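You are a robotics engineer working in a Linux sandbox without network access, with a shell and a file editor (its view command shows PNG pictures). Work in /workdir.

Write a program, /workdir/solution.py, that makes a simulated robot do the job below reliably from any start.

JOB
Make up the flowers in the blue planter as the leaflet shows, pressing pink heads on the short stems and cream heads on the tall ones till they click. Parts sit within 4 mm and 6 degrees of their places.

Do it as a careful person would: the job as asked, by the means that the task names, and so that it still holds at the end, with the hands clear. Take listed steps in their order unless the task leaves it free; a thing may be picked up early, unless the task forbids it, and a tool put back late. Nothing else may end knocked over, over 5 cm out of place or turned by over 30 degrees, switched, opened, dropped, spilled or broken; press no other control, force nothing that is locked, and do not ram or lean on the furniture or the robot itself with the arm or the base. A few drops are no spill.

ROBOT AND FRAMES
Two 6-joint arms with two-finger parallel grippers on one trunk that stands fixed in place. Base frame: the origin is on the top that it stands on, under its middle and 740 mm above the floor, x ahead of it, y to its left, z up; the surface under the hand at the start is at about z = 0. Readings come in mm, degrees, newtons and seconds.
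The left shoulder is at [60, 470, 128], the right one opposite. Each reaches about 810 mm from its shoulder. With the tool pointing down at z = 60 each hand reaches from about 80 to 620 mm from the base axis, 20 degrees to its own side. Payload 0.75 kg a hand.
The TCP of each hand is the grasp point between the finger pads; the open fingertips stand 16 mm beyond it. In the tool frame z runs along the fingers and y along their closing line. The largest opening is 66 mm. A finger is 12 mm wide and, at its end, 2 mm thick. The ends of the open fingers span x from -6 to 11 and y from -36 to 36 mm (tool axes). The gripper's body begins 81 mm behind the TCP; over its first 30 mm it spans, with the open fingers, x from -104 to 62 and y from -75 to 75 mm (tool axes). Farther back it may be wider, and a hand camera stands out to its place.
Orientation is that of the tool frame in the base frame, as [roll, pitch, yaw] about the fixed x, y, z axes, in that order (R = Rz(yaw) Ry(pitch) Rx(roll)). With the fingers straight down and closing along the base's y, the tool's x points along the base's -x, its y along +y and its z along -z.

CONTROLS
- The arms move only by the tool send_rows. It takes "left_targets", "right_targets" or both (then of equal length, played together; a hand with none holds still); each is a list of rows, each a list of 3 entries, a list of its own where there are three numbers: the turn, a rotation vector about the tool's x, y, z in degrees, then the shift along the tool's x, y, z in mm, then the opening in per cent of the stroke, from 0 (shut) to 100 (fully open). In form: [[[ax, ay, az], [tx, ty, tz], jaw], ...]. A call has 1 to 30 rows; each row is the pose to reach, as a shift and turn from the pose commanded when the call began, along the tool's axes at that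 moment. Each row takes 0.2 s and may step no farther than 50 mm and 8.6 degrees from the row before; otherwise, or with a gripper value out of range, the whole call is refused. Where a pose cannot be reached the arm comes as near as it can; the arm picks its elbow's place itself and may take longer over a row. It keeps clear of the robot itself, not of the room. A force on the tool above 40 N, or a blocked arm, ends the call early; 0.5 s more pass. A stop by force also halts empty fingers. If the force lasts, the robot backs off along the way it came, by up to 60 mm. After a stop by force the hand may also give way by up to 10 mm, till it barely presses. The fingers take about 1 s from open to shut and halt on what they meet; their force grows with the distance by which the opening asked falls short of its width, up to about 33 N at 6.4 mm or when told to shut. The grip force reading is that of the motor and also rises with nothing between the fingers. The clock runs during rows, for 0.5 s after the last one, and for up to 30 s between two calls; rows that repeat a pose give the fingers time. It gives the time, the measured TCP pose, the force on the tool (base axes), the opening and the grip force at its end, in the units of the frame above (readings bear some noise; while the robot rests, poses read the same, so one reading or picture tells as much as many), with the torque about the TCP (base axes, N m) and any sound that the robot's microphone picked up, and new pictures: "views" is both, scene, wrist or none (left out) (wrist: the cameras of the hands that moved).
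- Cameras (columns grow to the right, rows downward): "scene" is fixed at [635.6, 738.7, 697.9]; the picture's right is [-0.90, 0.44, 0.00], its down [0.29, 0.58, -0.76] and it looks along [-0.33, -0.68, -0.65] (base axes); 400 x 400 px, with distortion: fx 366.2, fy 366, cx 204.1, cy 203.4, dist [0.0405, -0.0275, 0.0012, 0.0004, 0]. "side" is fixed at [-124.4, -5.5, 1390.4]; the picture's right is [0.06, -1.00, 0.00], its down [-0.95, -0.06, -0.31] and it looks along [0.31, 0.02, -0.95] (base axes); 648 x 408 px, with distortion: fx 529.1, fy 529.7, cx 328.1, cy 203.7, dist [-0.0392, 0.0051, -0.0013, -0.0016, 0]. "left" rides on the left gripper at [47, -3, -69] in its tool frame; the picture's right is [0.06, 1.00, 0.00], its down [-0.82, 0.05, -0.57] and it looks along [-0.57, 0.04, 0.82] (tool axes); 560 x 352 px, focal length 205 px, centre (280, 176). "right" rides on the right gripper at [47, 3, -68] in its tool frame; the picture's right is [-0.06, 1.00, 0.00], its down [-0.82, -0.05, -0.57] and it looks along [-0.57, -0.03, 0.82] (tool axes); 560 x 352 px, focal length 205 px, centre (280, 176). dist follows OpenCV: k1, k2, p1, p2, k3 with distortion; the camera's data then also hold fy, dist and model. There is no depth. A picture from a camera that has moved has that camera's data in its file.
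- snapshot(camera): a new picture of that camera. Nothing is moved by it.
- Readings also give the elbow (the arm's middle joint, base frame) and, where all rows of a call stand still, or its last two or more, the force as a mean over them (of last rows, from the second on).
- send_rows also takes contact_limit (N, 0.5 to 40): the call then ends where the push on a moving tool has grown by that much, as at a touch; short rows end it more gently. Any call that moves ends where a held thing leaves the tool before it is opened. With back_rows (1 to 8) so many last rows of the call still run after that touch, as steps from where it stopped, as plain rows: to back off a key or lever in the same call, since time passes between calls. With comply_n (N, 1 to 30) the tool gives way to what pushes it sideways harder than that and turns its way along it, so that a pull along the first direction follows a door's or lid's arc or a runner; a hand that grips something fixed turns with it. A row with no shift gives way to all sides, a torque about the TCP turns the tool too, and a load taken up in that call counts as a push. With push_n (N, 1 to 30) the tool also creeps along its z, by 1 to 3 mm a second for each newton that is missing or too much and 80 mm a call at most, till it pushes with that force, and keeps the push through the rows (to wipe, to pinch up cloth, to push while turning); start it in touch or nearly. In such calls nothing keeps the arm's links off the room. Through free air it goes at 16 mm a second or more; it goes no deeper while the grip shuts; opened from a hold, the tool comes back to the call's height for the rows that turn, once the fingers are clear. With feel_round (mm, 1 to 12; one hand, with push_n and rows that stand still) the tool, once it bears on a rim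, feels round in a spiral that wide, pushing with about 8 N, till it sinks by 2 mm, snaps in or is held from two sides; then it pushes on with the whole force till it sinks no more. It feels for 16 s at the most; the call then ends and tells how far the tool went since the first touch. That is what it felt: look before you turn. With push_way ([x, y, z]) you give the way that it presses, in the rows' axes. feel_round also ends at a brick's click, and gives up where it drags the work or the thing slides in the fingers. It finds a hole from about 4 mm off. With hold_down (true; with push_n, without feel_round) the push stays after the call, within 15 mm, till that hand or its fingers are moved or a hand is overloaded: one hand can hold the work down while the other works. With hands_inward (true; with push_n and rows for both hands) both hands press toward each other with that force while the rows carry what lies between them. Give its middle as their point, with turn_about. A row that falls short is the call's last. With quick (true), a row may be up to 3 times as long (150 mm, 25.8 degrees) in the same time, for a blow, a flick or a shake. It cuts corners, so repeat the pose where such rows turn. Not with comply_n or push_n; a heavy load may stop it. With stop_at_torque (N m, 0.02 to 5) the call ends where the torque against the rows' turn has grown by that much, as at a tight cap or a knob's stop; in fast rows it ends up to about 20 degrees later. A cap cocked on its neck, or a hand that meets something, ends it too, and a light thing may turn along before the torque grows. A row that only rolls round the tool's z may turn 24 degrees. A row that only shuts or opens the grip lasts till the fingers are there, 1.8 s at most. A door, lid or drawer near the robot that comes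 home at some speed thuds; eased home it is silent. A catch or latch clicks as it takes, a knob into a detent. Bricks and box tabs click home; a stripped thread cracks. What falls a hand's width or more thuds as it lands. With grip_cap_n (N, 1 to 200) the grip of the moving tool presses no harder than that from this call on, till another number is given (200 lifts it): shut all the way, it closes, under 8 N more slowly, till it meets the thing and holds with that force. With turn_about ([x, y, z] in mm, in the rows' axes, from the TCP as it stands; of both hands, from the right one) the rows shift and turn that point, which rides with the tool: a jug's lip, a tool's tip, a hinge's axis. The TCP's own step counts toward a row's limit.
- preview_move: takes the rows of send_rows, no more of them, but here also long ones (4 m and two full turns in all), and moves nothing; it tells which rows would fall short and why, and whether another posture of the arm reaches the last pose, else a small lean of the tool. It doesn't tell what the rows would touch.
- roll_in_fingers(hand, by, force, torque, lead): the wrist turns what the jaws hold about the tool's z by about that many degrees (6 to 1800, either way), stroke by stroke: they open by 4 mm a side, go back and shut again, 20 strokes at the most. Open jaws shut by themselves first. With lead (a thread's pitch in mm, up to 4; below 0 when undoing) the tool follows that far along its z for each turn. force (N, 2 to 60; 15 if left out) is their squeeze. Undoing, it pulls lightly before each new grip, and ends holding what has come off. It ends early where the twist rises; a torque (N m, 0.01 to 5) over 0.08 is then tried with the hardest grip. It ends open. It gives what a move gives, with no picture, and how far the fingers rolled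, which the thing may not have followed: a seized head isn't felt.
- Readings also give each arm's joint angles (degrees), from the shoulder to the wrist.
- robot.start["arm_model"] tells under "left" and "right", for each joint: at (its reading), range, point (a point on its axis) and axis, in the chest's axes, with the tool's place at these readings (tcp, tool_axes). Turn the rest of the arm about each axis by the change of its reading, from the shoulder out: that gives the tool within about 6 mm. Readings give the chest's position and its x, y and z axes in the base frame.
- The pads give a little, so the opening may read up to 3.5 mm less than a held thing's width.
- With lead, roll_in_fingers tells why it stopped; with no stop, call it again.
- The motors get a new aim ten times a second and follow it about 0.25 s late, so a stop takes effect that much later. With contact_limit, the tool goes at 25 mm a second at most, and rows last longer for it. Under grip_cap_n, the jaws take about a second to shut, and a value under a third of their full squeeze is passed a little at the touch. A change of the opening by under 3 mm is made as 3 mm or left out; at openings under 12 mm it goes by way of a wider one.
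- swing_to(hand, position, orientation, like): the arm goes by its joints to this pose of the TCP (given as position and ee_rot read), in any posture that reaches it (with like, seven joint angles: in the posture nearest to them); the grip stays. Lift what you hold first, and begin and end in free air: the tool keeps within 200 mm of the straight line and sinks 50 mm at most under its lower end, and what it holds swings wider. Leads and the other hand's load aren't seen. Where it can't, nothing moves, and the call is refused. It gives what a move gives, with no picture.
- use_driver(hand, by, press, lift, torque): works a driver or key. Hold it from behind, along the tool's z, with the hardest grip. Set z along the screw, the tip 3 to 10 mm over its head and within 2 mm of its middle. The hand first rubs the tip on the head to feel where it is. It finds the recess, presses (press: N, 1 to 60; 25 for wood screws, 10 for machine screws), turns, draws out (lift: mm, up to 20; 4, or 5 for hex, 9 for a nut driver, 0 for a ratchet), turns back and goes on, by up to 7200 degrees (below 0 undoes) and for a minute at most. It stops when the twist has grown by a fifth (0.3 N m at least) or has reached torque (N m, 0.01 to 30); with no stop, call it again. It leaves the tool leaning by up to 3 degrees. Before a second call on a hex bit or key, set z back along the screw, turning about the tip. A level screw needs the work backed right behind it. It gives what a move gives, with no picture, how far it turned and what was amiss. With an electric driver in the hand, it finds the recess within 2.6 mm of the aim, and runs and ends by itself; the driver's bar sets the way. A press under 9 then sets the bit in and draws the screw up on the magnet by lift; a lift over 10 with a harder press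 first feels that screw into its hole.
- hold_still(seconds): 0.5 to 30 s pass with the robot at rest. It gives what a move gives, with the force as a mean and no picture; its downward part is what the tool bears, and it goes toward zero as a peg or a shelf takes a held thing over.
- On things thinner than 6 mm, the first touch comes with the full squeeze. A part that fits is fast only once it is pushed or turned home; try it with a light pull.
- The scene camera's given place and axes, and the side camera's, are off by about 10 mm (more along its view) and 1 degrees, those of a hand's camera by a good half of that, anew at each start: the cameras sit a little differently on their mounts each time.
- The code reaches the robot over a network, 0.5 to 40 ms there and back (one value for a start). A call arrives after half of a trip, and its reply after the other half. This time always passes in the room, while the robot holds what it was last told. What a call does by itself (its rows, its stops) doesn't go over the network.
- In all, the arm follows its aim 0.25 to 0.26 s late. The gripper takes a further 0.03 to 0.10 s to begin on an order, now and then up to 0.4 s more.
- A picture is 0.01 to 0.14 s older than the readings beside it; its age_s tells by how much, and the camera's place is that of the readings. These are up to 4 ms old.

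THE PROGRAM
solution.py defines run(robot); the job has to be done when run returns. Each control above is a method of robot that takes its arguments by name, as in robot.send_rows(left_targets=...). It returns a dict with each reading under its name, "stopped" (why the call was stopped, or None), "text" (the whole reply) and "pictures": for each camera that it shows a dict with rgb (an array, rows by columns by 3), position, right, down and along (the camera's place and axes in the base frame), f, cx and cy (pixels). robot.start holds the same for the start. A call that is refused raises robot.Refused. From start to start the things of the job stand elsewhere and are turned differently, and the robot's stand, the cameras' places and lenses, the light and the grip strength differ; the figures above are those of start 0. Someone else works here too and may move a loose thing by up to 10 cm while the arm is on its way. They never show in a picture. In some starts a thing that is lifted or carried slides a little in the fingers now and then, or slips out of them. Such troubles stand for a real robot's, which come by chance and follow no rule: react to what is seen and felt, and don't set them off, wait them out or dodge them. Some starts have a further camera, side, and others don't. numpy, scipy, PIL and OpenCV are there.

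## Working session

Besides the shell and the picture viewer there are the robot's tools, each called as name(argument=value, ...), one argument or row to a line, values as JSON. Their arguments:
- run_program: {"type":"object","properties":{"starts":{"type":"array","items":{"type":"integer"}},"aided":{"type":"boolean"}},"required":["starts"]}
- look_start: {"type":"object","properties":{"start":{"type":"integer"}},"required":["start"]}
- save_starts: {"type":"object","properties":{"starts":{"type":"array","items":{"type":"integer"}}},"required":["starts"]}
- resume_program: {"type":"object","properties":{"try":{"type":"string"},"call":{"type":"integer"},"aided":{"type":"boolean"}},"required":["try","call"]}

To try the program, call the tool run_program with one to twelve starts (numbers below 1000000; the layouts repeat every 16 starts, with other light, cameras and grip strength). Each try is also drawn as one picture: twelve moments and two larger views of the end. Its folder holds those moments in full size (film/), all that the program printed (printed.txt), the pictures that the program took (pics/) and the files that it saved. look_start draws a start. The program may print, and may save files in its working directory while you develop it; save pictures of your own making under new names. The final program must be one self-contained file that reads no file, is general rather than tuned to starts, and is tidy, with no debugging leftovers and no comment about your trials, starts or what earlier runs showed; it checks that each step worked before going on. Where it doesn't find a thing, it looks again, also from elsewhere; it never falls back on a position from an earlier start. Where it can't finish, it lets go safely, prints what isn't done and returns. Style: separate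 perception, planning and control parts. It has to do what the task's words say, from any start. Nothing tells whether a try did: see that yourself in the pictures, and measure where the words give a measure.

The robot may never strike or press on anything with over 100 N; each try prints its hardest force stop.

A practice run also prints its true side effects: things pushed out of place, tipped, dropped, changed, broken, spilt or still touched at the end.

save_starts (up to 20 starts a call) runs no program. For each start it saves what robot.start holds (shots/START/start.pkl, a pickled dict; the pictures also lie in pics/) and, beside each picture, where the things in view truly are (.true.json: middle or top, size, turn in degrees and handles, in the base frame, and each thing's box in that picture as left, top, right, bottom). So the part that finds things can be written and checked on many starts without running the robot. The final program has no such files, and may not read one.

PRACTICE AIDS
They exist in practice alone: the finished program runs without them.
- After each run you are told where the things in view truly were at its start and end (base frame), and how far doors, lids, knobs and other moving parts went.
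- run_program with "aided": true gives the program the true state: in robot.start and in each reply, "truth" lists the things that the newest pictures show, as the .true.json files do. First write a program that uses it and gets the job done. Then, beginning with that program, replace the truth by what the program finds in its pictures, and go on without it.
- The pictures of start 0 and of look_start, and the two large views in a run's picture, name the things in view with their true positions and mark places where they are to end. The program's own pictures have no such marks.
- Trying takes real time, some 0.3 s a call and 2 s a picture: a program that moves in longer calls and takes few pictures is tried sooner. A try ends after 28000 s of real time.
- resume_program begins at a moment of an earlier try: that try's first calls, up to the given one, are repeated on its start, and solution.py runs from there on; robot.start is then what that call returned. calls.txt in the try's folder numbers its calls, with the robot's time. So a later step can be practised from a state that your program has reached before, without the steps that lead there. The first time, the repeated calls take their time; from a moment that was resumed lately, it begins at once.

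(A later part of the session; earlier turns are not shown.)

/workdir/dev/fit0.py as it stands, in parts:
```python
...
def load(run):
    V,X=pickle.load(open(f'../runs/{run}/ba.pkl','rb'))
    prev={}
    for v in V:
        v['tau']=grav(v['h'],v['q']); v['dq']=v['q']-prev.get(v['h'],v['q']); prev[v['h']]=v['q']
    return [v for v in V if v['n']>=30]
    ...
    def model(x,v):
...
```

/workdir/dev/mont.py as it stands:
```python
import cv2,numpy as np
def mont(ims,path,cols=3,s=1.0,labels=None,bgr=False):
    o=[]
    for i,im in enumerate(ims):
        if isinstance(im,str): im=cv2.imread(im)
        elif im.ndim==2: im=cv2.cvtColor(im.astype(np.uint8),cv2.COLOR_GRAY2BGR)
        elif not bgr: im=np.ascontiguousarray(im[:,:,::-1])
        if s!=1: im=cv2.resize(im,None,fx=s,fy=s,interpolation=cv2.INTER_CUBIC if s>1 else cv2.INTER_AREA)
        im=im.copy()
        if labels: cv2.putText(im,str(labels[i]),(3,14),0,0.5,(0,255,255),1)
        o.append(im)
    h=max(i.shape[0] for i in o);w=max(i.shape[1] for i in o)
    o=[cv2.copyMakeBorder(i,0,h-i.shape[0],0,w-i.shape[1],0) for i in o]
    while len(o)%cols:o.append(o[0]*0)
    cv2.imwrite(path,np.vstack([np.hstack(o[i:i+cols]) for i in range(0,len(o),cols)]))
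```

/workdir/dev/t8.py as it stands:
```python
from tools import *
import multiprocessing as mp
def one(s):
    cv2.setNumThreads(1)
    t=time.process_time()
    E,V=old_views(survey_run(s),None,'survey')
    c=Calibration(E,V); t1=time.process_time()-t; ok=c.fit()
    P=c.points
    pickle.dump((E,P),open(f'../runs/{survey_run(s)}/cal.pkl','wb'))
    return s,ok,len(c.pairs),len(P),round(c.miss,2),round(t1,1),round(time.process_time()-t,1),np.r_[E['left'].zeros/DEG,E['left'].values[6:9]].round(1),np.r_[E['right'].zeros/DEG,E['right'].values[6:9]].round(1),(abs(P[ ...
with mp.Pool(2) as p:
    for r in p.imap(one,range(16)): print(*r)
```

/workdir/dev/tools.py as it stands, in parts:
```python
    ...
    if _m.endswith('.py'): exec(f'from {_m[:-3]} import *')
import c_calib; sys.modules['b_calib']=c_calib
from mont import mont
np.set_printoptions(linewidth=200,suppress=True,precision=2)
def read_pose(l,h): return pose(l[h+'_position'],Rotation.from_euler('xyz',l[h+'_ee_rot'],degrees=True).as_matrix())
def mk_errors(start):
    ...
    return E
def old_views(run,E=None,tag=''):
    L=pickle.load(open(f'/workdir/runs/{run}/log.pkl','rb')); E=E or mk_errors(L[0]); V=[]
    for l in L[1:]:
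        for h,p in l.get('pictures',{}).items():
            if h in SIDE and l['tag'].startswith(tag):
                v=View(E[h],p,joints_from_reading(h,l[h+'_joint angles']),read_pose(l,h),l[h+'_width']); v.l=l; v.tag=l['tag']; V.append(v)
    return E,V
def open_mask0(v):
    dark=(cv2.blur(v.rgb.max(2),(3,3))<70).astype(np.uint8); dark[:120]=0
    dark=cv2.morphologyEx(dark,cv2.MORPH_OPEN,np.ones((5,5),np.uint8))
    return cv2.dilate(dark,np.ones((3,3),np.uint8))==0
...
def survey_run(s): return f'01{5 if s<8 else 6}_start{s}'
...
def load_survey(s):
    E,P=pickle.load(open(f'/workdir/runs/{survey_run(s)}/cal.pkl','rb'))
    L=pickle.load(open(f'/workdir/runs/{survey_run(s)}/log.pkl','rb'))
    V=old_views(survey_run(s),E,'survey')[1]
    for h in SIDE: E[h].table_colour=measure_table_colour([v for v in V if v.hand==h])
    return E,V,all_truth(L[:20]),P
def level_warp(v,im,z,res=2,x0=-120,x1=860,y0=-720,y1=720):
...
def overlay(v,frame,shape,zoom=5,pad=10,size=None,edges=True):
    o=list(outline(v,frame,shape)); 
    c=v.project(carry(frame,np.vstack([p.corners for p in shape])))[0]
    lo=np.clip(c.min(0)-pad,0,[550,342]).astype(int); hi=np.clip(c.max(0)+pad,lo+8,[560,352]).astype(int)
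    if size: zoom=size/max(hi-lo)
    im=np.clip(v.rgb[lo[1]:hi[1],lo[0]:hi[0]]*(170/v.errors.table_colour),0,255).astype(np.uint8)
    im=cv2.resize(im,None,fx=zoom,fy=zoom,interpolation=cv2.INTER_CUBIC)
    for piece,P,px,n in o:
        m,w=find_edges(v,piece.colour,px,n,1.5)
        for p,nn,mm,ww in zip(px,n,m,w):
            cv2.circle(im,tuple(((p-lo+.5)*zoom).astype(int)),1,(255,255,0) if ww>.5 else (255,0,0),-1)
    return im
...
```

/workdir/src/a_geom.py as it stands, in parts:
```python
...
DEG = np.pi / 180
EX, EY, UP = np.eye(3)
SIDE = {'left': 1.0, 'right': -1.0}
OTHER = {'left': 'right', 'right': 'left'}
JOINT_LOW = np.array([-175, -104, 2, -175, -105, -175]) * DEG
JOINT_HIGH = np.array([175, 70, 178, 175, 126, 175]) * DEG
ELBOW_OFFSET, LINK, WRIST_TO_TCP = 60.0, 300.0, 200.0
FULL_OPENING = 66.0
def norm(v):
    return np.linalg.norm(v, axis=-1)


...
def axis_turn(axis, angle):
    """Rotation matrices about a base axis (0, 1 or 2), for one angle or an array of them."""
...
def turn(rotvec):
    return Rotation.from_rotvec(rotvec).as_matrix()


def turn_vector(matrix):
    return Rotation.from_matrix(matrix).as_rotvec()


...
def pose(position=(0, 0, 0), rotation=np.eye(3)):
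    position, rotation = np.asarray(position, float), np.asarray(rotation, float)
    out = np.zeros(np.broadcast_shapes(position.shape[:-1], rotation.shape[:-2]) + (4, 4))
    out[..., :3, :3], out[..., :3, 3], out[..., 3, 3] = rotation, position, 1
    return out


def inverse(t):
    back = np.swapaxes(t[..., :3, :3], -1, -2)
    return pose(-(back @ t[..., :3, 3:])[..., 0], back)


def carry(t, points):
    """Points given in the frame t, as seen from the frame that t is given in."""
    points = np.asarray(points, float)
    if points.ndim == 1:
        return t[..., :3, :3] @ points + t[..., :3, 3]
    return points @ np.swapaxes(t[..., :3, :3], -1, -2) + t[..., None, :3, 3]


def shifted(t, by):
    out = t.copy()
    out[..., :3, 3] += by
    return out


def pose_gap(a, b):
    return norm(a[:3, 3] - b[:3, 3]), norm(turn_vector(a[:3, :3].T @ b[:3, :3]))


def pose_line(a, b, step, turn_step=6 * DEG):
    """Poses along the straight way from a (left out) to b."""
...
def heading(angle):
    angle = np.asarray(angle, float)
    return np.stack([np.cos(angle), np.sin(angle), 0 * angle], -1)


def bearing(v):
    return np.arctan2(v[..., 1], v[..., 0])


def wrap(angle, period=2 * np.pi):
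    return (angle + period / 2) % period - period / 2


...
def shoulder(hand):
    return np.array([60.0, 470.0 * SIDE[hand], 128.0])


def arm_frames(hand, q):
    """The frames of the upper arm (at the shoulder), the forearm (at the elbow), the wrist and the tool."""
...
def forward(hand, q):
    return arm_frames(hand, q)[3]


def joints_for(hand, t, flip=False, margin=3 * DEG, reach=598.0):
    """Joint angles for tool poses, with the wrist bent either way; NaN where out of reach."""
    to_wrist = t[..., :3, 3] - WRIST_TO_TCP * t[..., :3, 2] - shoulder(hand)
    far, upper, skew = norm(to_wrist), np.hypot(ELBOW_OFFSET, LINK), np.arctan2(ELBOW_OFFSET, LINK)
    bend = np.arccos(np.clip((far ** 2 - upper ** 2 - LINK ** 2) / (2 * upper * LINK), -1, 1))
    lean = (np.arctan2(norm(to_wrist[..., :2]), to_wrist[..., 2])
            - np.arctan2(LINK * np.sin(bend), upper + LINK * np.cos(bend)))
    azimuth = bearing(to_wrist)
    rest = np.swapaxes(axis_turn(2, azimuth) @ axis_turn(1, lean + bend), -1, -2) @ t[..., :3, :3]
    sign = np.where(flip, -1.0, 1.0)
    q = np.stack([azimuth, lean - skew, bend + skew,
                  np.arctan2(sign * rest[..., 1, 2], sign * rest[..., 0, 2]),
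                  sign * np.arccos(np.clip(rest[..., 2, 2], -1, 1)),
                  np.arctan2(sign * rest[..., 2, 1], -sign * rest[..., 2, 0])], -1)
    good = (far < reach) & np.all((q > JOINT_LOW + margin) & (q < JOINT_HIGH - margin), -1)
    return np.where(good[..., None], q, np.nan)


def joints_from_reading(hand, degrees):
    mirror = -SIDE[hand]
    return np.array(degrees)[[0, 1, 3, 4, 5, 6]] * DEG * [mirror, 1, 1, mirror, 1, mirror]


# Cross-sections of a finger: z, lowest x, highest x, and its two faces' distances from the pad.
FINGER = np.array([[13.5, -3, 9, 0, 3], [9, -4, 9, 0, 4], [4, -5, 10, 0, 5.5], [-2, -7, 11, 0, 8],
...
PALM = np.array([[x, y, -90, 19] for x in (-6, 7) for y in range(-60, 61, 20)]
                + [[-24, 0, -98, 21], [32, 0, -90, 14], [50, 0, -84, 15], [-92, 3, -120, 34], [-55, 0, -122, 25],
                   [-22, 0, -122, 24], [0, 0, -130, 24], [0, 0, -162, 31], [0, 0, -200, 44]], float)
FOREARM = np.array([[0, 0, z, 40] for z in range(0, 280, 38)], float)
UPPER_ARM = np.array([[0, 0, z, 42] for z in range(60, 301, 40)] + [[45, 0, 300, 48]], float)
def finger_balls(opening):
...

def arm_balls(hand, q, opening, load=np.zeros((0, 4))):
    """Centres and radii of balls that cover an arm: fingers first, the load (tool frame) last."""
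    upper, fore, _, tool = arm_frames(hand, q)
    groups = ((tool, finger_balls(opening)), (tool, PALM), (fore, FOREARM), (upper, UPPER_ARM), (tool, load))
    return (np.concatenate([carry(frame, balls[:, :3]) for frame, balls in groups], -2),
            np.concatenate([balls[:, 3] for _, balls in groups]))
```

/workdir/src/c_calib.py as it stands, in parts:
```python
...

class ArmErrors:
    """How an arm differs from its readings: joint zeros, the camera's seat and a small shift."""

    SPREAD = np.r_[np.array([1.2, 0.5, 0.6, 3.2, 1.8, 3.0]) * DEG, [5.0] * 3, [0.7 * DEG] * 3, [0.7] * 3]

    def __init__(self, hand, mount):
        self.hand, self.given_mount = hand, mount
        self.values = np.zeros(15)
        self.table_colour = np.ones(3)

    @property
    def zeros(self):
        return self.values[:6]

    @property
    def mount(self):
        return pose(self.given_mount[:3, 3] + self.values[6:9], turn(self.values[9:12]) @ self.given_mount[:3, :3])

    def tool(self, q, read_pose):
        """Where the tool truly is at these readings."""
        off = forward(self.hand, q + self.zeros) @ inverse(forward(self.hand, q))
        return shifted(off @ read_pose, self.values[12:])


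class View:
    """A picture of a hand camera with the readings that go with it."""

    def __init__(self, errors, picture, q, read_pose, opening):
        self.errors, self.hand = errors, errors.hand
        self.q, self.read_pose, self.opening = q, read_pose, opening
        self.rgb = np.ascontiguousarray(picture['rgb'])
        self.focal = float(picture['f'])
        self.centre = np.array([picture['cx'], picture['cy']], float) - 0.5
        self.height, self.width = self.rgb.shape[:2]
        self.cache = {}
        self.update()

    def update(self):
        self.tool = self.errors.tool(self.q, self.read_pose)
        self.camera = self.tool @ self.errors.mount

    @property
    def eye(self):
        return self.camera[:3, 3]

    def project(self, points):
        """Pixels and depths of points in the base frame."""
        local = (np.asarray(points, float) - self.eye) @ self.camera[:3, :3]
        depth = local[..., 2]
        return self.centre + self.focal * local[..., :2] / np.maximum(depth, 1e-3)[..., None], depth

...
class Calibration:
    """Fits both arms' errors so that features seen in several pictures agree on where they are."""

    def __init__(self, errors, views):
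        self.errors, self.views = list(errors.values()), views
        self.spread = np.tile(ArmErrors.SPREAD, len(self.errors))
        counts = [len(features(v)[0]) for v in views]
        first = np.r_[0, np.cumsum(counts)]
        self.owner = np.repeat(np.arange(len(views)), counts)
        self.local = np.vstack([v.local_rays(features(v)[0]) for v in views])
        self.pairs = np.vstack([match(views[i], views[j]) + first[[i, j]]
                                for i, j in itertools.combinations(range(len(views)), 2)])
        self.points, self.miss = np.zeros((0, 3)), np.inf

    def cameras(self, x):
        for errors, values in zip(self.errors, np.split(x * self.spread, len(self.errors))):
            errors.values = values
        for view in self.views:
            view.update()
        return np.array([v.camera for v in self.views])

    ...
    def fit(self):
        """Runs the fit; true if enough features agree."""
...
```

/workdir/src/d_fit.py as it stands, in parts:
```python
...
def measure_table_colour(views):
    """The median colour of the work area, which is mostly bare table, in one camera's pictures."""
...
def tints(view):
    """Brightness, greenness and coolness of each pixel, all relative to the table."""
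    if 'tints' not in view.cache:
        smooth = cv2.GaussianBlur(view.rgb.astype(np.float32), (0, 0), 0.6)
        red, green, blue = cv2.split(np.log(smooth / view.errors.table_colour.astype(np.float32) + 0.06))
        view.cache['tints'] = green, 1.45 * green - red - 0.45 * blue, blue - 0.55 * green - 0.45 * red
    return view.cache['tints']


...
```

```bash
cd /workdir; cat runs/017_start0/out.txt
```

```text
   ! 2  {'left hand out of reach, approached as far as the arm can': 'row 1 (row 1: the arm is stretched; short by 16.0 mm and 0.0 degrees)'}
swing [  2.3  -4.9 -16.9] [2.35 0.77 0.  ] [-0.3  -2.38  0.3   0.3  -0.4  -0.3 ] 4.2
swing [  1.9  -4.8 -17.1] [2.35 0.77 0.  ] [-0.2  -2.28  0.2   0.3  -0.4  -0.2 ] 6.2
swing [  1.9  -4.8 -17.4] [2.35 0.77 0.  ] [-0.2  -2.28  0.1   0.3  -0.3  -0.3 ] 8.3
swing [  2.   -5.  -16.8] [2.35 0.77 0.  ] [-0.2  -2.38  0.4   0.3  -0.5  -0.2 ] 10.3
swing [  1.9  -5.2 -16.8] [2.35 0.77 0.  ] [-0.2  -2.38  0.4   0.3  -0.5  -0.3 ] 12.3
swing [  1.9  -4.9 -16.9] [2.35 0.77 0.  ] [-0.2  -2.28  0.2   0.3  -0.4  -0.3 ] 14.4
swing [  2.4  -5.1 -17.2] [2.35 0.77 0.  ] [-0.3  -2.38  0.2   0.3  -0.4  -0.3 ] 16.4
sw+rows [  1.7  -4.9 -17.4] [2.28 0.71 0.01] [-0.2  -2.28  0.1   0.2  -0.3  -0.2 ] 19.6
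sw+rows [  2.   -4.9 -16.7] [2.28 0.71 0.01] [-0.2  -2.28  0.3   0.3  -0.4  -0.3 ] 22.8
sw+rows [  2.3  -5.3 -16.7] [2.28 0.71 0.01] [-0.2  -2.38  0.4   0.3  -0.5  -0.3 ] 25.9
sw+rows [  2.   -5.5 -17.6] [2.28 0.71 0.01] [-0.2  -2.38  0.2   0.2  -0.3  -0.2 ] 29.1
sw+rows [  2.4  -5.2 -17.1] [2.28 0.71 0.01] [-0.2  -2.38  0.3   0.3  -0.4  -0.3 ] 32.2
sw+rows [  1.9  -4.7 -17. ] [2.28 0.71 0.01] [-0.2  -2.18  0.1   0.3  -0.3  -0.3 ] 35.4
sw+rows [  1.7  -4.9 -18. ] [2.28 0.71 0.01] [-0.2  -2.28 -0.    0.2  -0.1  -0.2 ] 38.6
sw+rows [  1.2  -4.4 -16.6] [2.28 0.71 0.01] [-0.1  -2.18  0.2   0.2  -0.4  -0.2 ] 41.7
rows [  1.6  -4.9 -17.1] [2.28 0.71 0.01] [-0.2  -2.28  0.2   0.2  -0.4  -0.2 ] 44.7
rows [  1.6  -5.1 -16.5] [2.28 0.71 0.01] [-0.1  -2.38  0.4   0.2  -0.5  -0.2 ] 47.6
rows [  2.4  -5.4 -17.2] [2.28 0.71 0.01] [-0.3  -2.38  0.2   0.3  -0.3  -0.3 ] 50.6
rows [  2.4  -4.2 -18.2] [2.28 0.71 0.01] [-0.3  -2.08 -0.2   0.3  -0.1  -0.3 ] 53.5
rows [  1.7  -4.4 -17.3] [2.28 0.71 0.01] [-0.2  -2.18 -0.    0.2  -0.3  -0.2 ] 56.4
rows [  2.   -4.9 -18.2] [2.28 0.71 0.01] [-0.2  -2.18 -0.1   0.2  -0.1  -0.2 ] 59.4
rows [  1.8  -4.9 -17.8] [2.28 0.71 0.01] [-0.2  -2.18 -0.    0.2  -0.2  -0.2 ] 62.3
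rows [  1.5  -4.4 -17.2] [2.28 0.71 0.01] [-0.2  -2.18 -0.    0.2  -0.3  -0.2 ] 65.3
rows [  2.3  -4.1 -17.7] [2.28 0.71 0.01] [-0.3  -2.08 -0.1   0.3  -0.2  -0.3 ] 68.2
rows [  1.   -3.6 -16.7] [2.28 0.71 0.01] [-0.1  -1.98 -0.1   0.2  -0.4  -0.2 ] 71.2
rows [  2.4  -4.6 -16.7] [2.28 0.71 0.01] [-0.3  -2.28  0.3   0.3  -0.4  -0.3 ] 74.1
rows [  1.7  -4.6 -17.3] [2.28 0.71 0.01] [-0.2  -2.18  0.1   0.2  -0.3  -0.2 ] 77.1
turn [  1.7  -5.3 -17.2] [2.41 0.7  0.14] [-0.2  -2.48  0.4   0.2  -0.5  -0.2 ] 83.1
turn [  2.6  -5.2 -17.4] [ 2.26  0.57 -0.05] [-0.2  -2.28  0.1   0.2  -0.1  -0.3 ] 89.2
turn [  1.5  -4.  -17.4] [2.27 0.71 0.21] [-0.1  -2.08 -0.1   0.1  -0.3  -0.  ] 95.3
turn [  1.6  -5.5 -16.5] [ 2.41  0.69 -0.16] [-0.2  -2.38  0.5   0.3  -0.6  -0.5 ] 101.4
turn [  2.4  -4.9 -17.5] [2.33 0.64 0.15] [-0.2  -2.28  0.1   0.2  -0.3  -0.2 ] 107.5
turn [  2.4  -5.5 -17.3] [2.41 0.7  0.14] [-0.2  -2.38  0.3   0.1  -0.4  -0.2 ] 113.5
turn [  3.1  -4.7 -17.4] [2.39 0.57 0.09] [-0.3  -2.38  0.2   0.1  -0.4  -0.3 ] 119.6
turn [  1.4  -5.2 -17.4] [2.33 0.64 0.25] [-0.1  -2.38  0.2   0.1  -0.4   0.1 ] 125.7
turn [  1.4  -4.6 -16.8] [2.26 0.57 0.05] [-0.1  -2.18 -0.    0.1  -0.3  -0.1 ] 131.8
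turn [  1.7  -5.  -17.1] [2.24 0.44 0.29] [ 0.   -2.18 -0.   -0.1  -0.2   0.1 ] 137.9
sw+rows [  1.9  -5.6 -16.5] [2.18 0.51 0.25] [ 0.   -2.38  0.4  -0.1  -0.4   0.1 ] 141.1
step [  1.5  -5.7 -16.7] [2.18 0.51 0.15] [ 0.   -2.3   0.23 -0.07 -0.3   0.08] 141.8
step [  1.2  -5.1 -16.6] [2.24 0.44 0.19] [ 0.   -2.31  0.25 -0.05 -0.3   0.05] 142.6
step [  1.5  -5.  -16.3] [2.24 0.44 0.19] [ 0.   -2.32  0.27 -0.12 -0.3   0.13] 143.3
step [  1.3  -5.4 -16.3] [2.1  0.45 0.25] [ 0.1  -2.31  0.27 -0.09 -0.3   0.21] 144.0
step [  1.2  -5.1 -16.7] [2.24 0.44 0.19] [ 0.1  -2.4   0.26 -0.07 -0.29  0.09] 144.8
step [  0.9  -4.7 -17.3] [2.31 0.5  0.19] [ 0.1  -2.29  0.05 -0.13 -0.18  0.17] 145.5
step [  0.7  -4.5 -16.8] [2.18 0.51 0.15] [ 0.1  -2.16  0.02 -0.1  -0.16  0.14] 146.3
step [  0.8  -4.4 -17.5] [2.24 0.44 0.09] [ 0.1  -2.23 -0.02 -0.07 -0.04  0.02] 147.0
still [  0.8  -4.3 -17.6] [2.24 0.44 0.09] [ 0.1  -2.23 -0.12 -0.07 -0.04  0.02] 147.8
still [  0.8  -4.2 -17.5] [2.24 0.44 0.09] [ 0.1  -2.13 -0.12 -0.07 -0.04  0.02] 148.5
still [  0.7  -4.1 -17.5] [2.24 0.44 0.09] [ 0.1  -2.13 -0.12 -0.07 -0.04  0.02] 149.2
still [  0.7  -4.  -17.5] [2.24 0.44 0.09] [ 0.1  -2.13 -0.22 -0.07 -0.04  0.02] 150.0
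swstep [  0.8  -4.1 -17. ] [2.24 0.44 0.09] [ 0.1  -2.1  -0.06 -0.04 -0.13  0.1 ] 150.7
swstep [  0.7  -3.8 -16.9] [2.18 0.51 0.05] [ 0.   -2.15 -0.11 -0.1  -0.1   0.08] 151.5
swstep [  0.5  -3.5 -17.4] [2.18 0.51 0.05] [ 0.   -2.1  -0.17 -0.06 -0.08  0.05] 152.2
swstep [  0.9  -3.7 -16.7] [2.18 0.51 0.25] [ 0.   -2.15 -0.04 -0.13 -0.15  0.23] 153.0
swstep [  0.7  -3.9 -16.4] [2.1  0.45 0.25] [ 0.   -2.09 -0.02 -0.09 -0.13  0.21] 153.7
swstep [  0.9  -3.1 -16.9] [2.18 0.51 0.15] [ 0.   -2.12 -0.11 -0.05 -0.2   0.08] 154.5
swstep [  0.8  -2.9 -16.7] [2.18 0.51 0.25] [ 0.   -2.04 -0.1  -0.1  -0.16  0.16] 155.2
swstep [  0.6  -3.1 -17.3] [2.18 0.51 0.25] [ 0.   -2.06 -0.2  -0.06 -0.03  0.23] 156.0
xstep [ -0.1  -3.  -17.4] [2.18 0.51 0.25] [ 0.1  -2.03 -0.24 -0.1  -0.04  0.34] 156.7
xstep [ -0.2  -2.6 -17.2] [2.1  0.45 0.25] [ 0.21 -2.   -0.28 -0.14 -0.06  0.35] 157.5
xstep [ -0.8  -2.5 -17.1] [2.1  0.45 0.25] [ 0.21 -1.87 -0.32 -0.19 -0.07  0.46] 158.2
xstep [ -0.6  -2.5 -16.7] [2.1  0.45 0.25] [ 0.22 -1.84 -0.36 -0.23  0.02  0.47] 159.0
xstep [ -1.3  -2.4 -16.6] [2.1  0.45 0.25] [ 0.32 -1.8  -0.5  -0.27  0.    0.58] 159.7
xstep [ -0.8  -2.  -16.7] [2.1  0.45 0.25] [ 0.32 -1.77 -0.54 -0.31 -0.01  0.49] 160.4
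xstep [ -0.5  -1.5 -16.4] [2.1  0.45 0.25] [ 0.23 -1.74 -0.48 -0.25 -0.02  0.4 ] 161.2
xstep [ -1.1  -1.6 -16.2] [2.02 0.38 0.25] [ 0.33 -1.71 -0.53 -0.29 -0.03  0.51] 161.9
xstep [ -1.4  -1.5 -16. ] [2.03 0.38 0.15] [ 0.33 -1.57 -0.57 -0.34 -0.04  0.52] 162.7
xstep [ -1.3  -1.2 -15.9] [2.03 0.38 0.15] [ 0.34 -1.54 -0.61 -0.28 -0.06  0.53] 163.4
xstep [ -1.5  -1.3 -15.6] [2.03 0.38 0.15] [ 0.34 -1.51 -0.65 -0.32 -0.07  0.54] 164.2
xstep [ -1.2  -1.3 -15.3] [1.95 0.32 0.15] [ 0.34 -1.47 -0.59 -0.36  0.02  0.45] 164.9
swxstep [ -0.4  -1.3 -15.1] [1.95 0.32 0.15] [ 0.14 -1.51 -0.55 -0.22  0.03  0.34] 165.6
swxstep [  0.3  -1.3 -15. ] [1.89 0.39 0.21] [ 0.04 -1.54 -0.51 -0.18  0.04  0.23] 166.4
swxstep [  1.   -1.3 -14.8] [1.81 0.33 0.21] [-0.07 -1.57 -0.47 -0.14  0.06  0.12] 167.1
swxstep [  1.1  -1.2 -14.7] [1.81 0.33 0.21] [-0.07 -1.61 -0.43 -0.19  0.07  0.11] 167.9
swxstep [  0.4  -1.8 -14.5] [1.75 0.4  0.17] [ 0.03 -1.54 -0.38 -0.15  0.08  0.2 ] 168.6
swxstep [  1.1  -1.8 -14.4] [1.75 0.4  0.17] [-0.08 -1.57 -0.34 -0.11  0.09  0.09] 169.4
swxstep [  1.   -2.  -14.6] [1.75 0.4  0.17] [-0.08 -1.6  -0.3  -0.07  0.1   0.08] 170.1
swxstep [  1.4  -2.1 -14.5] [1.68 0.33 0.17] [-0.08 -1.64 -0.26 -0.03  0.12  0.07] 170.8
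swxstep [  1.6  -2.1 -14.2] [1.62 0.4  0.13] [-0.19 -1.67 -0.22  0.01  0.13  0.06] 171.6
swxstep [  1.3  -2.3 -14.4] [1.62 0.4  0.23] [-0.09 -1.7  -0.28 -0.04  0.14  0.15] 172.3
swxstep [  1.2  -2.5 -14.2] [1.62 0.4  0.13] [ 0.   -1.73 -0.24 -0.1   0.16  0.14] 173.1
swxstep [  1.8  -2.5 -14.2] [1.62 0.4  0.13] [-0.1  -1.66 -0.2  -0.06  0.17  0.03] 173.8
```

```bash
cd /workdir/src; python - <<'E'
s=open('a_geom.py').read()
old=s[s.index('def joints_for('):s.index('def joints_from_reading')]
new='''def joints_for(hand, t, flip=False):
    """Joint angles for tool poses, with the wrist bent either way; the arm is stretched toward what is too far."""
    to_wrist = t[..., :3, 3] - WRIST_TO_TCP * t[..., :3, 2] - shoulder(hand)
    far, upper, skew = norm(to_wrist), np.hypot(ELBOW_OFFSET, LINK), np.arctan2(ELBOW_OFFSET, LINK)
    bend = np.arccos(np.clip((far ** 2 - upper ** 2 - LINK ** 2) / (2 * upper * LINK), -1, 1))
    lean = (np.arctan2(norm(to_wrist[..., :2]), to_wrist[..., 2])
            - np.arctan2(LINK * np.sin(bend), upper + LINK * np.cos(bend)))
    azimuth = bearing(to_wrist)
    rest = np.swapaxes(axis_turn(2, azimuth) @ axis_turn(1, lean + bend), -1, -2) @ t[..., :3, :3]
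    sign = np.where(flip, -1.0, 1.0)
    return np.stack([azimuth, lean - skew, bend + skew,
                     np.arctan2(sign * rest[..., 1, 2], sign * rest[..., 0, 2]),
                     sign * np.arccos(np.clip(rest[..., 2, 2], -1, 1)),
                     np.arctan2(sign * rest[..., 2, 1], -sign * rest[..., 2, 0])], -1)


'''
s=s.replace(old,new)
s=s.replace("JOINT_LOW = np.array([-175, -104, 2, -175, -105, -175]) * DEG\nJOINT_HIGH = np.array([175, 70, 178, 175, 126, 175]) * DEG","JOINT_LOW = np.array([-170, -100, 27, -171, -102, -171]) * DEG\nJOINT_HIGH = np.array([170, 67, 170, 171, 123, 171]) * DEG")
old=s[s.index('def joints_from_reading'):s.index('# Cross-sections of a finger')]
new='''def read_pose(reply, hand):
    return pose(reply[hand + '_position'], Rotation.from_euler('xyz', reply[hand + '_ee_rot'], True).as_matrix())


def read_joints(reply, hand):
    """The joint angles; they are worked out from the pose where possible, as that is read more finely."""
    mirror = -SIDE[hand]
    coarse = np.array(reply[hand + '_joint angles'])[[0, 1, 3, 4, 5, 6]] * DEG * [mirror, 1, 1, mirror, 1, mirror]
    fine = joints_for(hand, read_pose(reply, hand), coarse[4] < 0)
    return fine if np.abs(fine - coarse).max() < 2 * DEG else coarse


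'''
s=s.replace(old,new)
old=s[s.index('def arm_balls'):]
new='''class ArmModel:
    """An arm as it truly is: it differs from its readings by joint zeros, the camera's seat and a small shift."""

    SPREAD = np.r_[np.array([1.2, 0.5, 0.6, 3.2, 1.8, 3.0]) * DEG, [5.0] * 3, [0.7 * DEG] * 3, [0.7] * 3]

    def __init__(self, hand, start):
        picture = start['pictures'][hand]
        camera = pose(picture['position'], np.array([picture['right'], picture['down'], picture['along']]).T)
        self.hand, self.given_mount = hand, inverse(read_pose(start, hand)) @ camera
        self.table_colour = np.ones(3)
        self.set_errors(np.zeros(15))

    def set_errors(self, errors):
        self.zeros, self.shift = errors[:6], errors[12:]
        self.mount = pose(self.given_mount[:3, 3] + errors[6:9], turn(errors[9:12]) @ self.given_mount[:3, :3])

    def tool(self, q):
        return shifted(forward(self.hand, q + self.zeros), self.shift)

    def joints(self, t, flip):
        """The readings at which the tool has these poses; NaN where out of reach."""
        q = wrap(joints_for(self.hand, shifted(t, -self.shift), flip) - self.zeros)
        return np.where(np.all((q > JOINT_LOW) & (q < JOINT_HIGH), -1)[..., None], q, np.nan)

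    def balls(self, q, opening, load=np.zeros((0, 4))):
        """Centres and radii of balls that cover the arm: fingers first, the load (tool frame) last."""
        upper, fore, _, tool = arm_frames(self.hand, q + self.zeros)
        groups = ((tool, finger_balls(opening)), (tool, PALM), (fore, FOREARM), (upper, UPPER_ARM), (tool, load))
        return (np.concatenate([carry(frame, balls[:, :3]) for frame, balls in groups], -2) + self.shift,
                np.concatenate([balls[:, 3] for _, balls in groups]))
'''
s=s.replace(old,new)
open('a_geom.py','w').write(s)

s=open('c_calib.py').read()
old=s[s.index('class ArmErrors'):s.index('    @property\n    def eye')]
new='''class View:
    """A picture of a hand camera with the readings that go with it."""

    def __init__(self, model, reply):
        picture = reply['pictures'][model.hand]
        self.model, self.hand, self.opening = model, model.hand, reply[model.hand + '_width']
        self.joints = {hand: read_joints(reply, hand) for hand in SIDE}
        self.rgb = np.ascontiguousarray(picture['rgb'])
        self.focal = float(picture['f'])
        self.centre = np.array([picture['cx'], picture['cy']], float) - 0.5
        self.height, self.width = self.rgb.shape[:2]
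        self.cache = {}
        self.update()

    def update(self):
        self.tool = self.model.tool(self.joints[self.hand])
        self.camera = self.tool @ self.model.mount

'''
s=s.replace(old,new)
s=s.replace('''    def __init__(self, errors, views):
        self.errors, self.views = list(errors.values()), views
        self.spread = np.tile(ArmErrors.SPREAD, len(self.errors))''','''    def __init__(self, models, views):
        self.models, self.views = models, views
        self.spread = np.tile(ArmModel.SPREAD, len(models))''')
s=s.replace('''        for errors, values in zip(self.errors, np.split(x * self.spread, len(self.errors))):
            errors.values = values
''','''        for model, errors in zip(self.models, np.split(x * self.spread, len(self.models))):
            model.set_errors(errors)
''')
open('c_calib.py','w').write(s)
s=open('d_fit.py').read().replace('view.errors.','view.model.'); open('d_fit.py','w').write(s)
E
cat > h_arm.py <<'E'
from d_fit import *
# ======================================================================================
# Control: one arm
# ======================================================================================

ROW_SHIFT, ROW_TURN, ROWS_PER_CALL = 47.0, 8.3 * DEG, 30


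def dead_band(hand, q):
    """The middle and the half width of the lead that each joint's aim needs before the joint moves."""
    _, _, wrist, tool = arm_frames(hand, q)
    reach = (0.6 * wrist[:3, 3] + 0.4 * tool[:3, 3] - shoulder(hand)) @ heading(q[0])
    return (np.array([0, -0.1 - 0.003 * reach, -0.2, 0, -0.05, 0]) * DEG,
            np.array([0.1, 0.1 + 0.0019 * abs(reach), 0.35, 0.2, 0.25, 0.2]) * DEG)


def row_cost(a, b):
    far, angle = pose_gap(a, b)
    return max(far / ROW_SHIFT, angle / ROW_TURN)


class Arm:
    """Moves an arm along paths given in joint readings, leading its soft joints by what they lag."""

    def __init__(self, link, model):
        self.link, self.model, self.hand = link, model, model.hand
        self.jaw = 100.0 if self.opening > 60 else 0.0
        self.aim, self.trust_lead = None, False

    @property
    def q(self):
        return read_joints(self.link.reply, self.hand)

    @property
    def tool(self):
        return self.model.tool(self.q)

    @property
    def opening(self):
        return self.link.reply[self.hand + '_width']

    def take_up_aim(self):
        """Commands the pose at which the arm rests, so that the command is known again."""
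        self.aim, self.trust_lead = self.q + dead_band(self.hand, self.q)[0], False
        target = forward(self.hand, self.aim)
        self.link.call('swing_to', hand=self.hand, position=target[:3, 3].tolist(),
                       orientation=Rotation.from_matrix(target[:3, :3]).as_euler('xyz', True).tolist())

    def aims_for(self, path):
        last = self.q
        middle, half = dead_band(self.hand, last)
        lead = self.aim - last - middle
        side = np.clip(lead / half, -1, 1)
        extra, aims = (lead - side * half) * self.trust_lead, []
        for q in path:
            side = np.clip(side + (q - last) / (0.05 * DEG), -1, 1)
            extra = extra * np.exp(-np.abs(q - last).max() / (60 * DEG))
            middle, half = dead_band(self.hand, q)
            aims.append(q + middle + side * half + extra)
            last = q
        return aims

    def send(self, aims, **options):
        """Sends joint aims as rows; false if the robot cut them short."""
        steps = []
        for before, after in zip([self.aim] + aims, aims):
            count = max(1, int(np.ceil(row_cost(forward(self.hand, before), forward(self.hand, after)))))
            steps += list(np.linspace(before, after, count + 1)[1:])
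        for first in range(0, len(steps), ROWS_PER_CALL):
            part = np.array(steps[first:first + ROWS_PER_CALL])
            rows = [[(turn_vector(row[:3, :3]) / DEG).tolist(), row[:3, 3].tolist(), self.jaw]
                    for row in inverse(forward(self.hand, self.aim)) @ forward(self.hand, part)]
            reply = self.link.call('send_rows', **{self.hand + '_targets': rows}, **options)
            self.aim = part[-1]
            if reply['stopped'] or any('out of reach' in key for key in reply):
                self.aim = None
                return False
        return True

    def follow(self, path, **options):
        """One row for each of the path's postures."""
        if self.aim is None:
            self.take_up_aim()
        done = self.send(self.aims_for(path), **options)
        self.trust_lead = True
        return done

    def travel(self, corners, pace=0.85):
        """Goes through the postures on straight joint lines, easing in and out."""
        corners = [self.q] + list(corners)
        fine = np.vstack([corners[0]] + [np.linspace(a, b, 25)[1:] for a, b in zip(corners, corners[1:])])
        tools = forward(self.hand, fine)
        costs = [max(row_cost(tools[i], tools[i + 1]), np.abs(fine[i + 1] - fine[i]).max() / (10 * DEG))
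                 for i in range(len(fine) - 1)]
        reached = np.r_[0, np.cumsum(costs)]
        count = int(np.ceil(reached[-1] / pace)) + 2
        speed = np.minimum(1, 0.35 * np.minimum(np.arange(1, count + 1), np.arange(count, 0, -1)))
        at = np.cumsum(speed) / speed.sum() * reached[-1]
        return self.follow(np.stack([np.interp(at, reached, joint) for joint in fine.T], 1))

    def go_straight(self, target, step=12.0, **options):
        """Moves the tool on a straight line by step mm a row; false if that can't be done."""
        path = self.model.joints(pose_line(self.tool, target, step), self.q[4] < 0)
        if not np.all(np.abs(np.diff(np.vstack([self.q, path]), axis=0)) < 30 * DEG):
            return False
        return self.follow(path, **options)

    def grip(self, opening):
        """Sets the fingers to an opening in mm; 0 shuts them with full force."""
        if self.aim is None:
            self.take_up_aim()
        self.jaw = float(np.clip(100 * opening / FULL_OPENING, 0, 100))
        self.send([self.aim] * 3)

    def push_down(self, force, rows=3, **options):
        """Lets the tool creep downward until it presses with the force; gives the robot's reply."""
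        if self.aim is None:
            self.take_up_aim()
        way = forward(self.hand, self.aim)[:3, :3].T @ -UP
        self.send([self.aim] * rows, push_n=force, push_way=way.tolist(), **options)
        self.aim = None
        return self.link.reply

    def look(self):
        return View(self.model, self.link.picture(self.hand))


class Link:
    """The robot, with its latest readings."""

    def __init__(self, robot):
        self.robot, self.reply = robot, robot.start

    def call(self, name, **arguments):
        self.reply = getattr(self.robot, name)(**arguments)
        return self.reply

    def picture(self, camera):
        self.reply = {**self.reply, **self.robot.snapshot(camera=camera)}
        return self.reply
E
cd ../dev; python - <<'E'
s=open('tools.py').read()
a=s.index('def read_pose'); b=s.index('def open_mask0')
s=s[:a]+'''def old_views(run,E=None,tag=''):
    L=pickle.load(open(f'/workdir/runs/{run}/log.pkl','rb')); E=E or {h:ArmModel(h,L[0]) for h in SIDE}; V=[]
    for l in L[1:]:
        for h,p in l.get('pictures',{}).items():
            if h in SIDE and l['tag'].startswith(tag):
                v=View(E[h],l); v.l=l; v.tag=l['tag']; V.append(v)
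    return E,V
'''+s[b:]
s=s.replace('v.errors.','v.model.').replace("import c_calib; sys.modules['b_calib']=c_calib\n","")
open('tools.py','w').write(s)
s=open('t8.py').read().replace("Calibration(E,V)","Calibration(list(E.values()),V)").replace("    pickle.dump","    for h in SIDE: E[h].table_colour=measure_table_colour([v for v in V if v.hand==h])\n    pickle.dump").replace("np.r_[E['left'].zeros/DEG,E['left'].values[6:9]].round(1),np.r_[E['right'].zeros/DEG,E['right'].values[6:9]].round(1)","E['left'].shift,E['right'].shift")
open('t8.py','w').write(s)
E
OMP_NUM_THREADS=1 OPENBLAS_NUM_THREADS=1 python t8.py; python - <<'E'
import pickle
L=pickle.load(open('/workdir/runs/013_start0/log.pkl','rb'))
print([ (k,v) for k,v in L[7].items() if k not in('pictures','truth','cmd')][:5]); print(L[20]['text'])
E
grep -n "snapshot" ../runs/013_start0/calls.txt | head -2; tail -3 ../runs/012_start0/calls.txt
```

```text
0 True 13207 392 0.28 7.0 10.0 [-0.01 -0.34 -1.47] [0.01 0.34 1.47] 21
1 True 10364 276 0.29 4.8 7.3 [-0.02 -0.54 -0.46] [0.02 0.54 0.46] 28
2 True 11952 436 0.27 6.9 9.9 [-0.01  1.15  0.08] [ 0.01 -1.15 -0.08] 17
3 True 8766 253 0.33 4.8 7.4 [ 0.02 -0.06  0.84] [-0.02  0.06 -0.84] 22
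4 True 8473 208 0.3 4.9 7.4 [-0.01 -0.26  0.76] [ 0.01  0.26 -0.76] 30
5 True 10369 338 0.27 6.2 9.0 [-0.01 -0.31  0.1 ] [ 0.01  0.31 -0.1 ] 27
6 True 11951 421 0.26 6.5 9.3 [-0.02  0.15  1.26] [ 0.02 -0.15 -1.26] 34
7 True 10443 322 0.26 5.1 7.3 [0.01 0.17 0.67] [-0.01 -0.17 -0.67] 36
8 True 9329 269 0.28 4.2 6.6 [ 0.04  0.28 -0.05] [-0.04 -0.28  0.05] 26
9 True 12220 366 0.28 8.2 11.2 [0.   0.21 1.  ] [-0.   -0.21 -1.  ] 14
10 True 11776 334 0.3 5.5 8.6 [-0.01 -0.31 -3.06] [0.01 0.31 3.06] 13
11 True 8948 243 0.32 4.0 6.2 [-0.   -0.1   1.68] [ 0.    0.1  -1.68] 24
12 True 9653 345 0.29 5.5 7.9 [ 0.05  0.43 -0.39] [-0.05 -0.43  0.39] 21
13 True 11515 351 0.27 8.4 11.2 [ 0.02 -0.05 -0.76] [-0.02  0.05  0.76] 13
14 True 11949 374 0.3 8.0 11.0 [0.06 0.74 1.78] [-0.06 -0.74 -1.78] 31
15 True 10550 306 0.31 5.3 7.6 [ 0.01 -0.3  -1.41] [-0.01  0.3   1.41] 38
[('stopped', None), ('text', "clock: 174.2\nleft_position: [171.4, 301.9, 129.1]\nleft_ee_rot: [179.7, 21.8, 118.7]\nleft_force: [2.7, -2.5, 0.8]\nleft_moment: [0.08, 0.08, 0.02]\nleft_width: 66.0\nleft_finger_force: 0.1\nleft_joint angles: [54.1, -43.5, 0.0, 147.4, 3.0, 54.5, -8.5]\nleft_elbow: [-36.2, 601.9, 387.2]\nright_position: [255.1, -20.3, 178.6]\nright_ee_rot: [-174.7, 63.7, -41.5]\nright_force: [-2.0, -1.7, 0.3]\nright_moment: [-0.05, -0.07, -0.05]\nright_width: 66.0\nright_finger_force: 0.0\nright_joint angles: [45.1, 22.8, 0.0, 89.7, 66.3, 78.1, -112.1]\nright_elbow: [181.0, -348.9, 382.0]\nleft joints allow a turn about the tool's z of: [160.0, -180.0]\nchest position: [-0.1, -0.0, 128.0]\nchest axes: [[1.0, 0.0, 0.0], [0.0, 1.0, 0.0], [0.0, 0.0, 1.0]]"), ('clock', 174.2), ('left_position', [171.4, 301.9, 129.1]), ('left_ee_rot', [179.7, 21.8, 118.7])]
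clock: 212.4
left_position: [200.7, 31.2, 173.5]
left_ee_rot: [179.0, 24.6, 105.5]
left_force: [0.0, 0.3, 9.7]
left_mean force: [0.12, 0.34, 9.48]
left_moment: [0.23, 0.02, 0.01]
left_width: 41.6
left_finger_force: 32.6
left_joint angles: [72.2, 5.0, 0.0, 97.8, -0.1, 52.7, -2.0]
left_elbow: [86.0, 389.0, 422.0]
right_position: [255.1, -20.1, 175.5]
right_ee_rot: [-175.8, 63.9, -42.5]
right_force: [-0.6, 0.4, 0.5]
right_mean force: [-0.66, -0.64, 0.41]
right_moment: [0.02, 0.01, 0.02]
right_width: 66.0
right_finger_force: 0.0
right_joint angles: [45.1, 23.2, 0.0, 89.7, 66.5, 78.2, -112.1]
right_elbow: [181.9, -346.9, 379.9]
left joints allow a turn about the tool's z of: [170.0, -170.0]
the left tool went since the first touch: [-1.0, -1.2, 0.0]
chest position: [-0.1, -0.0, 128.0]
chest axes: [[1.0, 0.0, 0.0001], [0.0, 1.0, 0.0], [-0.0001, 0.0, 1.0]]
20:20 29.6 s snapshot
22:22 43.7 s snapshot
93 160.9 s snapshot
94 161.0 s snapshot
95 161.0 s snapshot
```

```bash
cd /workdir/dev; cat > t16.py <<'E'
from tools import *
import multiprocessing as mp, a_geom, c_calib
base=ArmModel.SPREAD.copy()
def set_errors(self,e):
    self.e=e; self.zeros,self.shift=e[:6],e[12:15]; self.mount=pose(self.given_mount[:3,3]+e[6:9],turn(e[9:12])@self.given_mount[:3,:3]); self.x=np.r_[e[15:],np.zeros(6)]
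def tool(self,q):
    S=pose(shoulder(self.hand)); x=self.x
    up,fo,wr,T=arm_frames(self.hand,q+self.zeros)
    r=(wr[:3,3]-shoulder(self.hand))@heading(q[0])/400
    T=forward(self.hand,q+self.zeros+np.array([0,x[2]*r,0,0,0,0]))
    T=shifted(T,up[:3,2]*x[3]+fo[:3,2]*x[4])
    return shifted(S@pose([0,0,0],turn([x[0],x[1],0]))@inverse(S)@T,self.shift)
ArmModel.set_errors=set_errors; ArmModel.tool=tool
def one(s):
    cv2.setNumThreads(1); o=[]
    E,V=old_views(survey_run(s),None,'survey'); c=Calibration(list(E.values()),V)
    for name,sh,ex in (('old',.7,[1e-6]*5),('shift',4,[1e-6]*5),('tilt',4,[.4*DEG]*2+[1e-6]*3),('sag',4,[1e-6]*2+[.5*DEG]+[1e-6]*2),('len',4,[1e-6]*3+[2,2])):
        c.spread=np.tile(np.r_[base[:12],[sh]*3,ex],2); c.fit()
        o.append(f"{name} {c.miss:.3f} {E['left'].shift.round(1) if name=='shift' else '' if name=='old' else np.r_[E['left'].x[:5]/[DEG,DEG,DEG,1,1],E['right'].x[:5]/[DEG,DEG,DEG,1,1]][np.tile(np.array(ex)>1e-5,2)]}")
    return s,*o
with mp.Pool(2) as p:
    for r in p.imap(one,range(0,16,2)): print(*r)
E
OMP_NUM_THREADS=1 OPENBLAS_NUM_THREADS=1 python t16.py
```

```text
0 old 0.278  shift 0.276 [-0.3 -0.5 -2. ] tilt 0.264 [ 0.07  0.23 -0.09 -0.23] sag 0.274 [0.01 0.01] len 0.274 [ 0.03  0.09 -0.1   0.01]
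2 old 0.266  shift 0.266 [-0.3  2.6  0.1] tilt 0.266 [ 0.02 -0.05  0.01  0.05] sag 0.266 [0.07 0.15] len 0.260 [-0.06 -0.7  -0.16 -1.02]
4 old 0.304  shift 0.298 [-0.3 -0.7  1.2] tilt 0.293 [ 0.1  -0.18 -0.07  0.18] sag 0.301 [-0.01  0.04] len 0.295 [ 0.57  0.62 -0.3  -0.19]
6 old 0.261  shift 0.258 [-0.5  0.2  1.6] tilt 0.254 [-0.04 -0.22  0.06  0.22] sag 0.255 [0.07 0.1 ] len 0.256 [-0.06 -0.51 -0.35 -0.48]
8 old 0.282  shift 0.283 [ 1.2  0.6 -0.1] tilt 0.278 [-0.07  0.1  -0.01 -0.1 ] sag 0.280 [ 0.   -0.05] len 0.287 [-0.48 -0.18  0.14 -0.14]
10 old 0.302  shift 0.284 [-0.1 -0.5 -4.6] tilt 0.265 [ 0.27  0.39 -0.14 -0.39] sag 0.281 [-0.08  0.06] len 0.280 [ 0.26  0.42 -0.17 -0.5 ]
12 old 0.290  shift 0.289 [ 1.3  1.  -0.5] tilt 0.285 [-0.12  0.05  0.14 -0.05] sag 0.285 [0.16 0.08] len 0.286 [-0.37 -0.6   0.4  -0.31]
14 old 0.296  shift 0.282 [1.6 1.8 2.5] tilt 0.279 [-0.13 -0.16  0.01  0.16] sag 0.284 [0.22 0.01] len 0.283 [-0.6  -1.44  0.47 -0.32]
```

```bash
cd /workdir/dev; cat > t16.py <<'E'
from tools import *
import multiprocessing as mp, a_geom, c_calib
base=ArmModel.SPREAD.copy()
def set_errors(self,e):
    self.e=e; self.zeros,self.shift=e[:6],e[12:15]; self.mount=pose(self.given_mount[:3,3]+e[6:9],turn(e[9:12])@self.given_mount[:3,:3]); self.x=np.r_[e[15:],np.zeros(6)]
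def tool(self,q):
    S=pose(shoulder(self.hand)); x=self.x
    up,fo,wr,T=arm_frames(self.hand,q+self.zeros)
    T=up@pose([0,0,0],turn([x[3],0,x[2]]))@inverse(up)@T
    return shifted(S@pose([0,0,0],turn([x[0],x[1],0]))@inverse(S)@T,self.shift)
ArmModel.set_errors=set_errors; ArmModel.tool=tool
def one(s):
    cv2.setNumThreads(1); o=[]
    E,V=old_views(survey_run(s),None,'survey'); c=Calibration(list(E.values()),V); z=1e-6;d=.5*DEG
    for name,sh,ex in (('tilt',4,[d,d,z,z]),('tilt0',.7,[d,d,z,z]),('roll',.7,[z,z,d,z]),('both',4,[d,d,d,d])):
        c.spread=np.tile(np.r_[base[:12],[sh]*3,ex],2); c.fit()
        o.append(f"{name} {c.miss:.3f} {E['left'].shift.round(1) if name=='tilt' else ''} {np.r_[E['left'].x[:4],E['right'].x[:4]][np.tile(np.array(ex)>1e-5,2)]/DEG if name!='tilt0' else ''}")
    return s,*o
with mp.Pool(2) as p:
    for r in p.imap(one,(0,4,6,10,11,14,15,3)): print(*r)
E
OMP_NUM_THREADS=1 OPENBLAS_NUM_THREADS=1 python t16.py
```

```text
0 tilt 0.264 [-0.3 -1.   0.1] [ 0.07  0.24 -0.09 -0.24] tilt0 0.266   roll 0.275  [-0.07 -0.01] both 0.263  [ 0.07  0.25 -0.05  0.01 -0.1  -0.25  0.03  0.02]
4 tilt 0.289 [-0.4 -1.4 -0.2] [ 0.11 -0.18 -0.07  0.18] tilt0 0.296   roll 0.303  [-0.07  0.05] both 0.289  [ 0.12 -0.19 -0.07  0.02 -0.06  0.19  0.02  0.01]
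6 tilt 0.253 [-0.5  0.6 -0.1] [-0.04 -0.23  0.06  0.23] tilt0 0.255   roll 0.261  [0.01 0.07] both 0.250  [-0.04 -0.22 -0.02 -0.02  0.06  0.22  0.05 -0.01]
10 tilt 0.265 [-0.1 -1.5 -0.6] [ 0.29  0.4  -0.13 -0.4 ] tilt0 0.260   roll 0.290  [-0.13  0.05] both 0.254  [ 0.27  0.4  -0.03  0.05 -0.1  -0.4   0.03 -0.04]
11 tilt 0.280 [-0.  -2.7  0.7] [ 0.27 -0.16 -0.45  0.16] tilt0 0.286   roll 0.316  [-0.09  0.11] both 0.278  [ 0.26 -0.18 -0.12 -0.03 -0.43  0.18  0.02 -0.01]
14 tilt 0.277 [1.6 2.1 0.6] [-0.15 -0.17 -0.    0.17] tilt0 0.276   roll 0.294  [-0.09 -0.05] both 0.281  [-0.17 -0.19 -0.08  0.03  0.03  0.19 -0.09 -0.04]
15 tilt 0.275 [ 0.4 -0.8  0.1] [ 0.04  0.27 -0.06 -0.27] tilt0 0.277   roll 0.301  [-0.08  0.01] both 0.269  [ 0.03  0.27 -0.02  0.04 -0.06 -0.27  0.01 -0.02]
3 tilt 0.329 [ 0.5 -1.6  0.4] [ 0.28 -0.08 -0.39  0.08] tilt0 0.335   roll 0.340  [0.06 0.04] both 0.325  [ 0.28 -0.04  0.1   0.04 -0.41  0.04  0.07  0.04]
```

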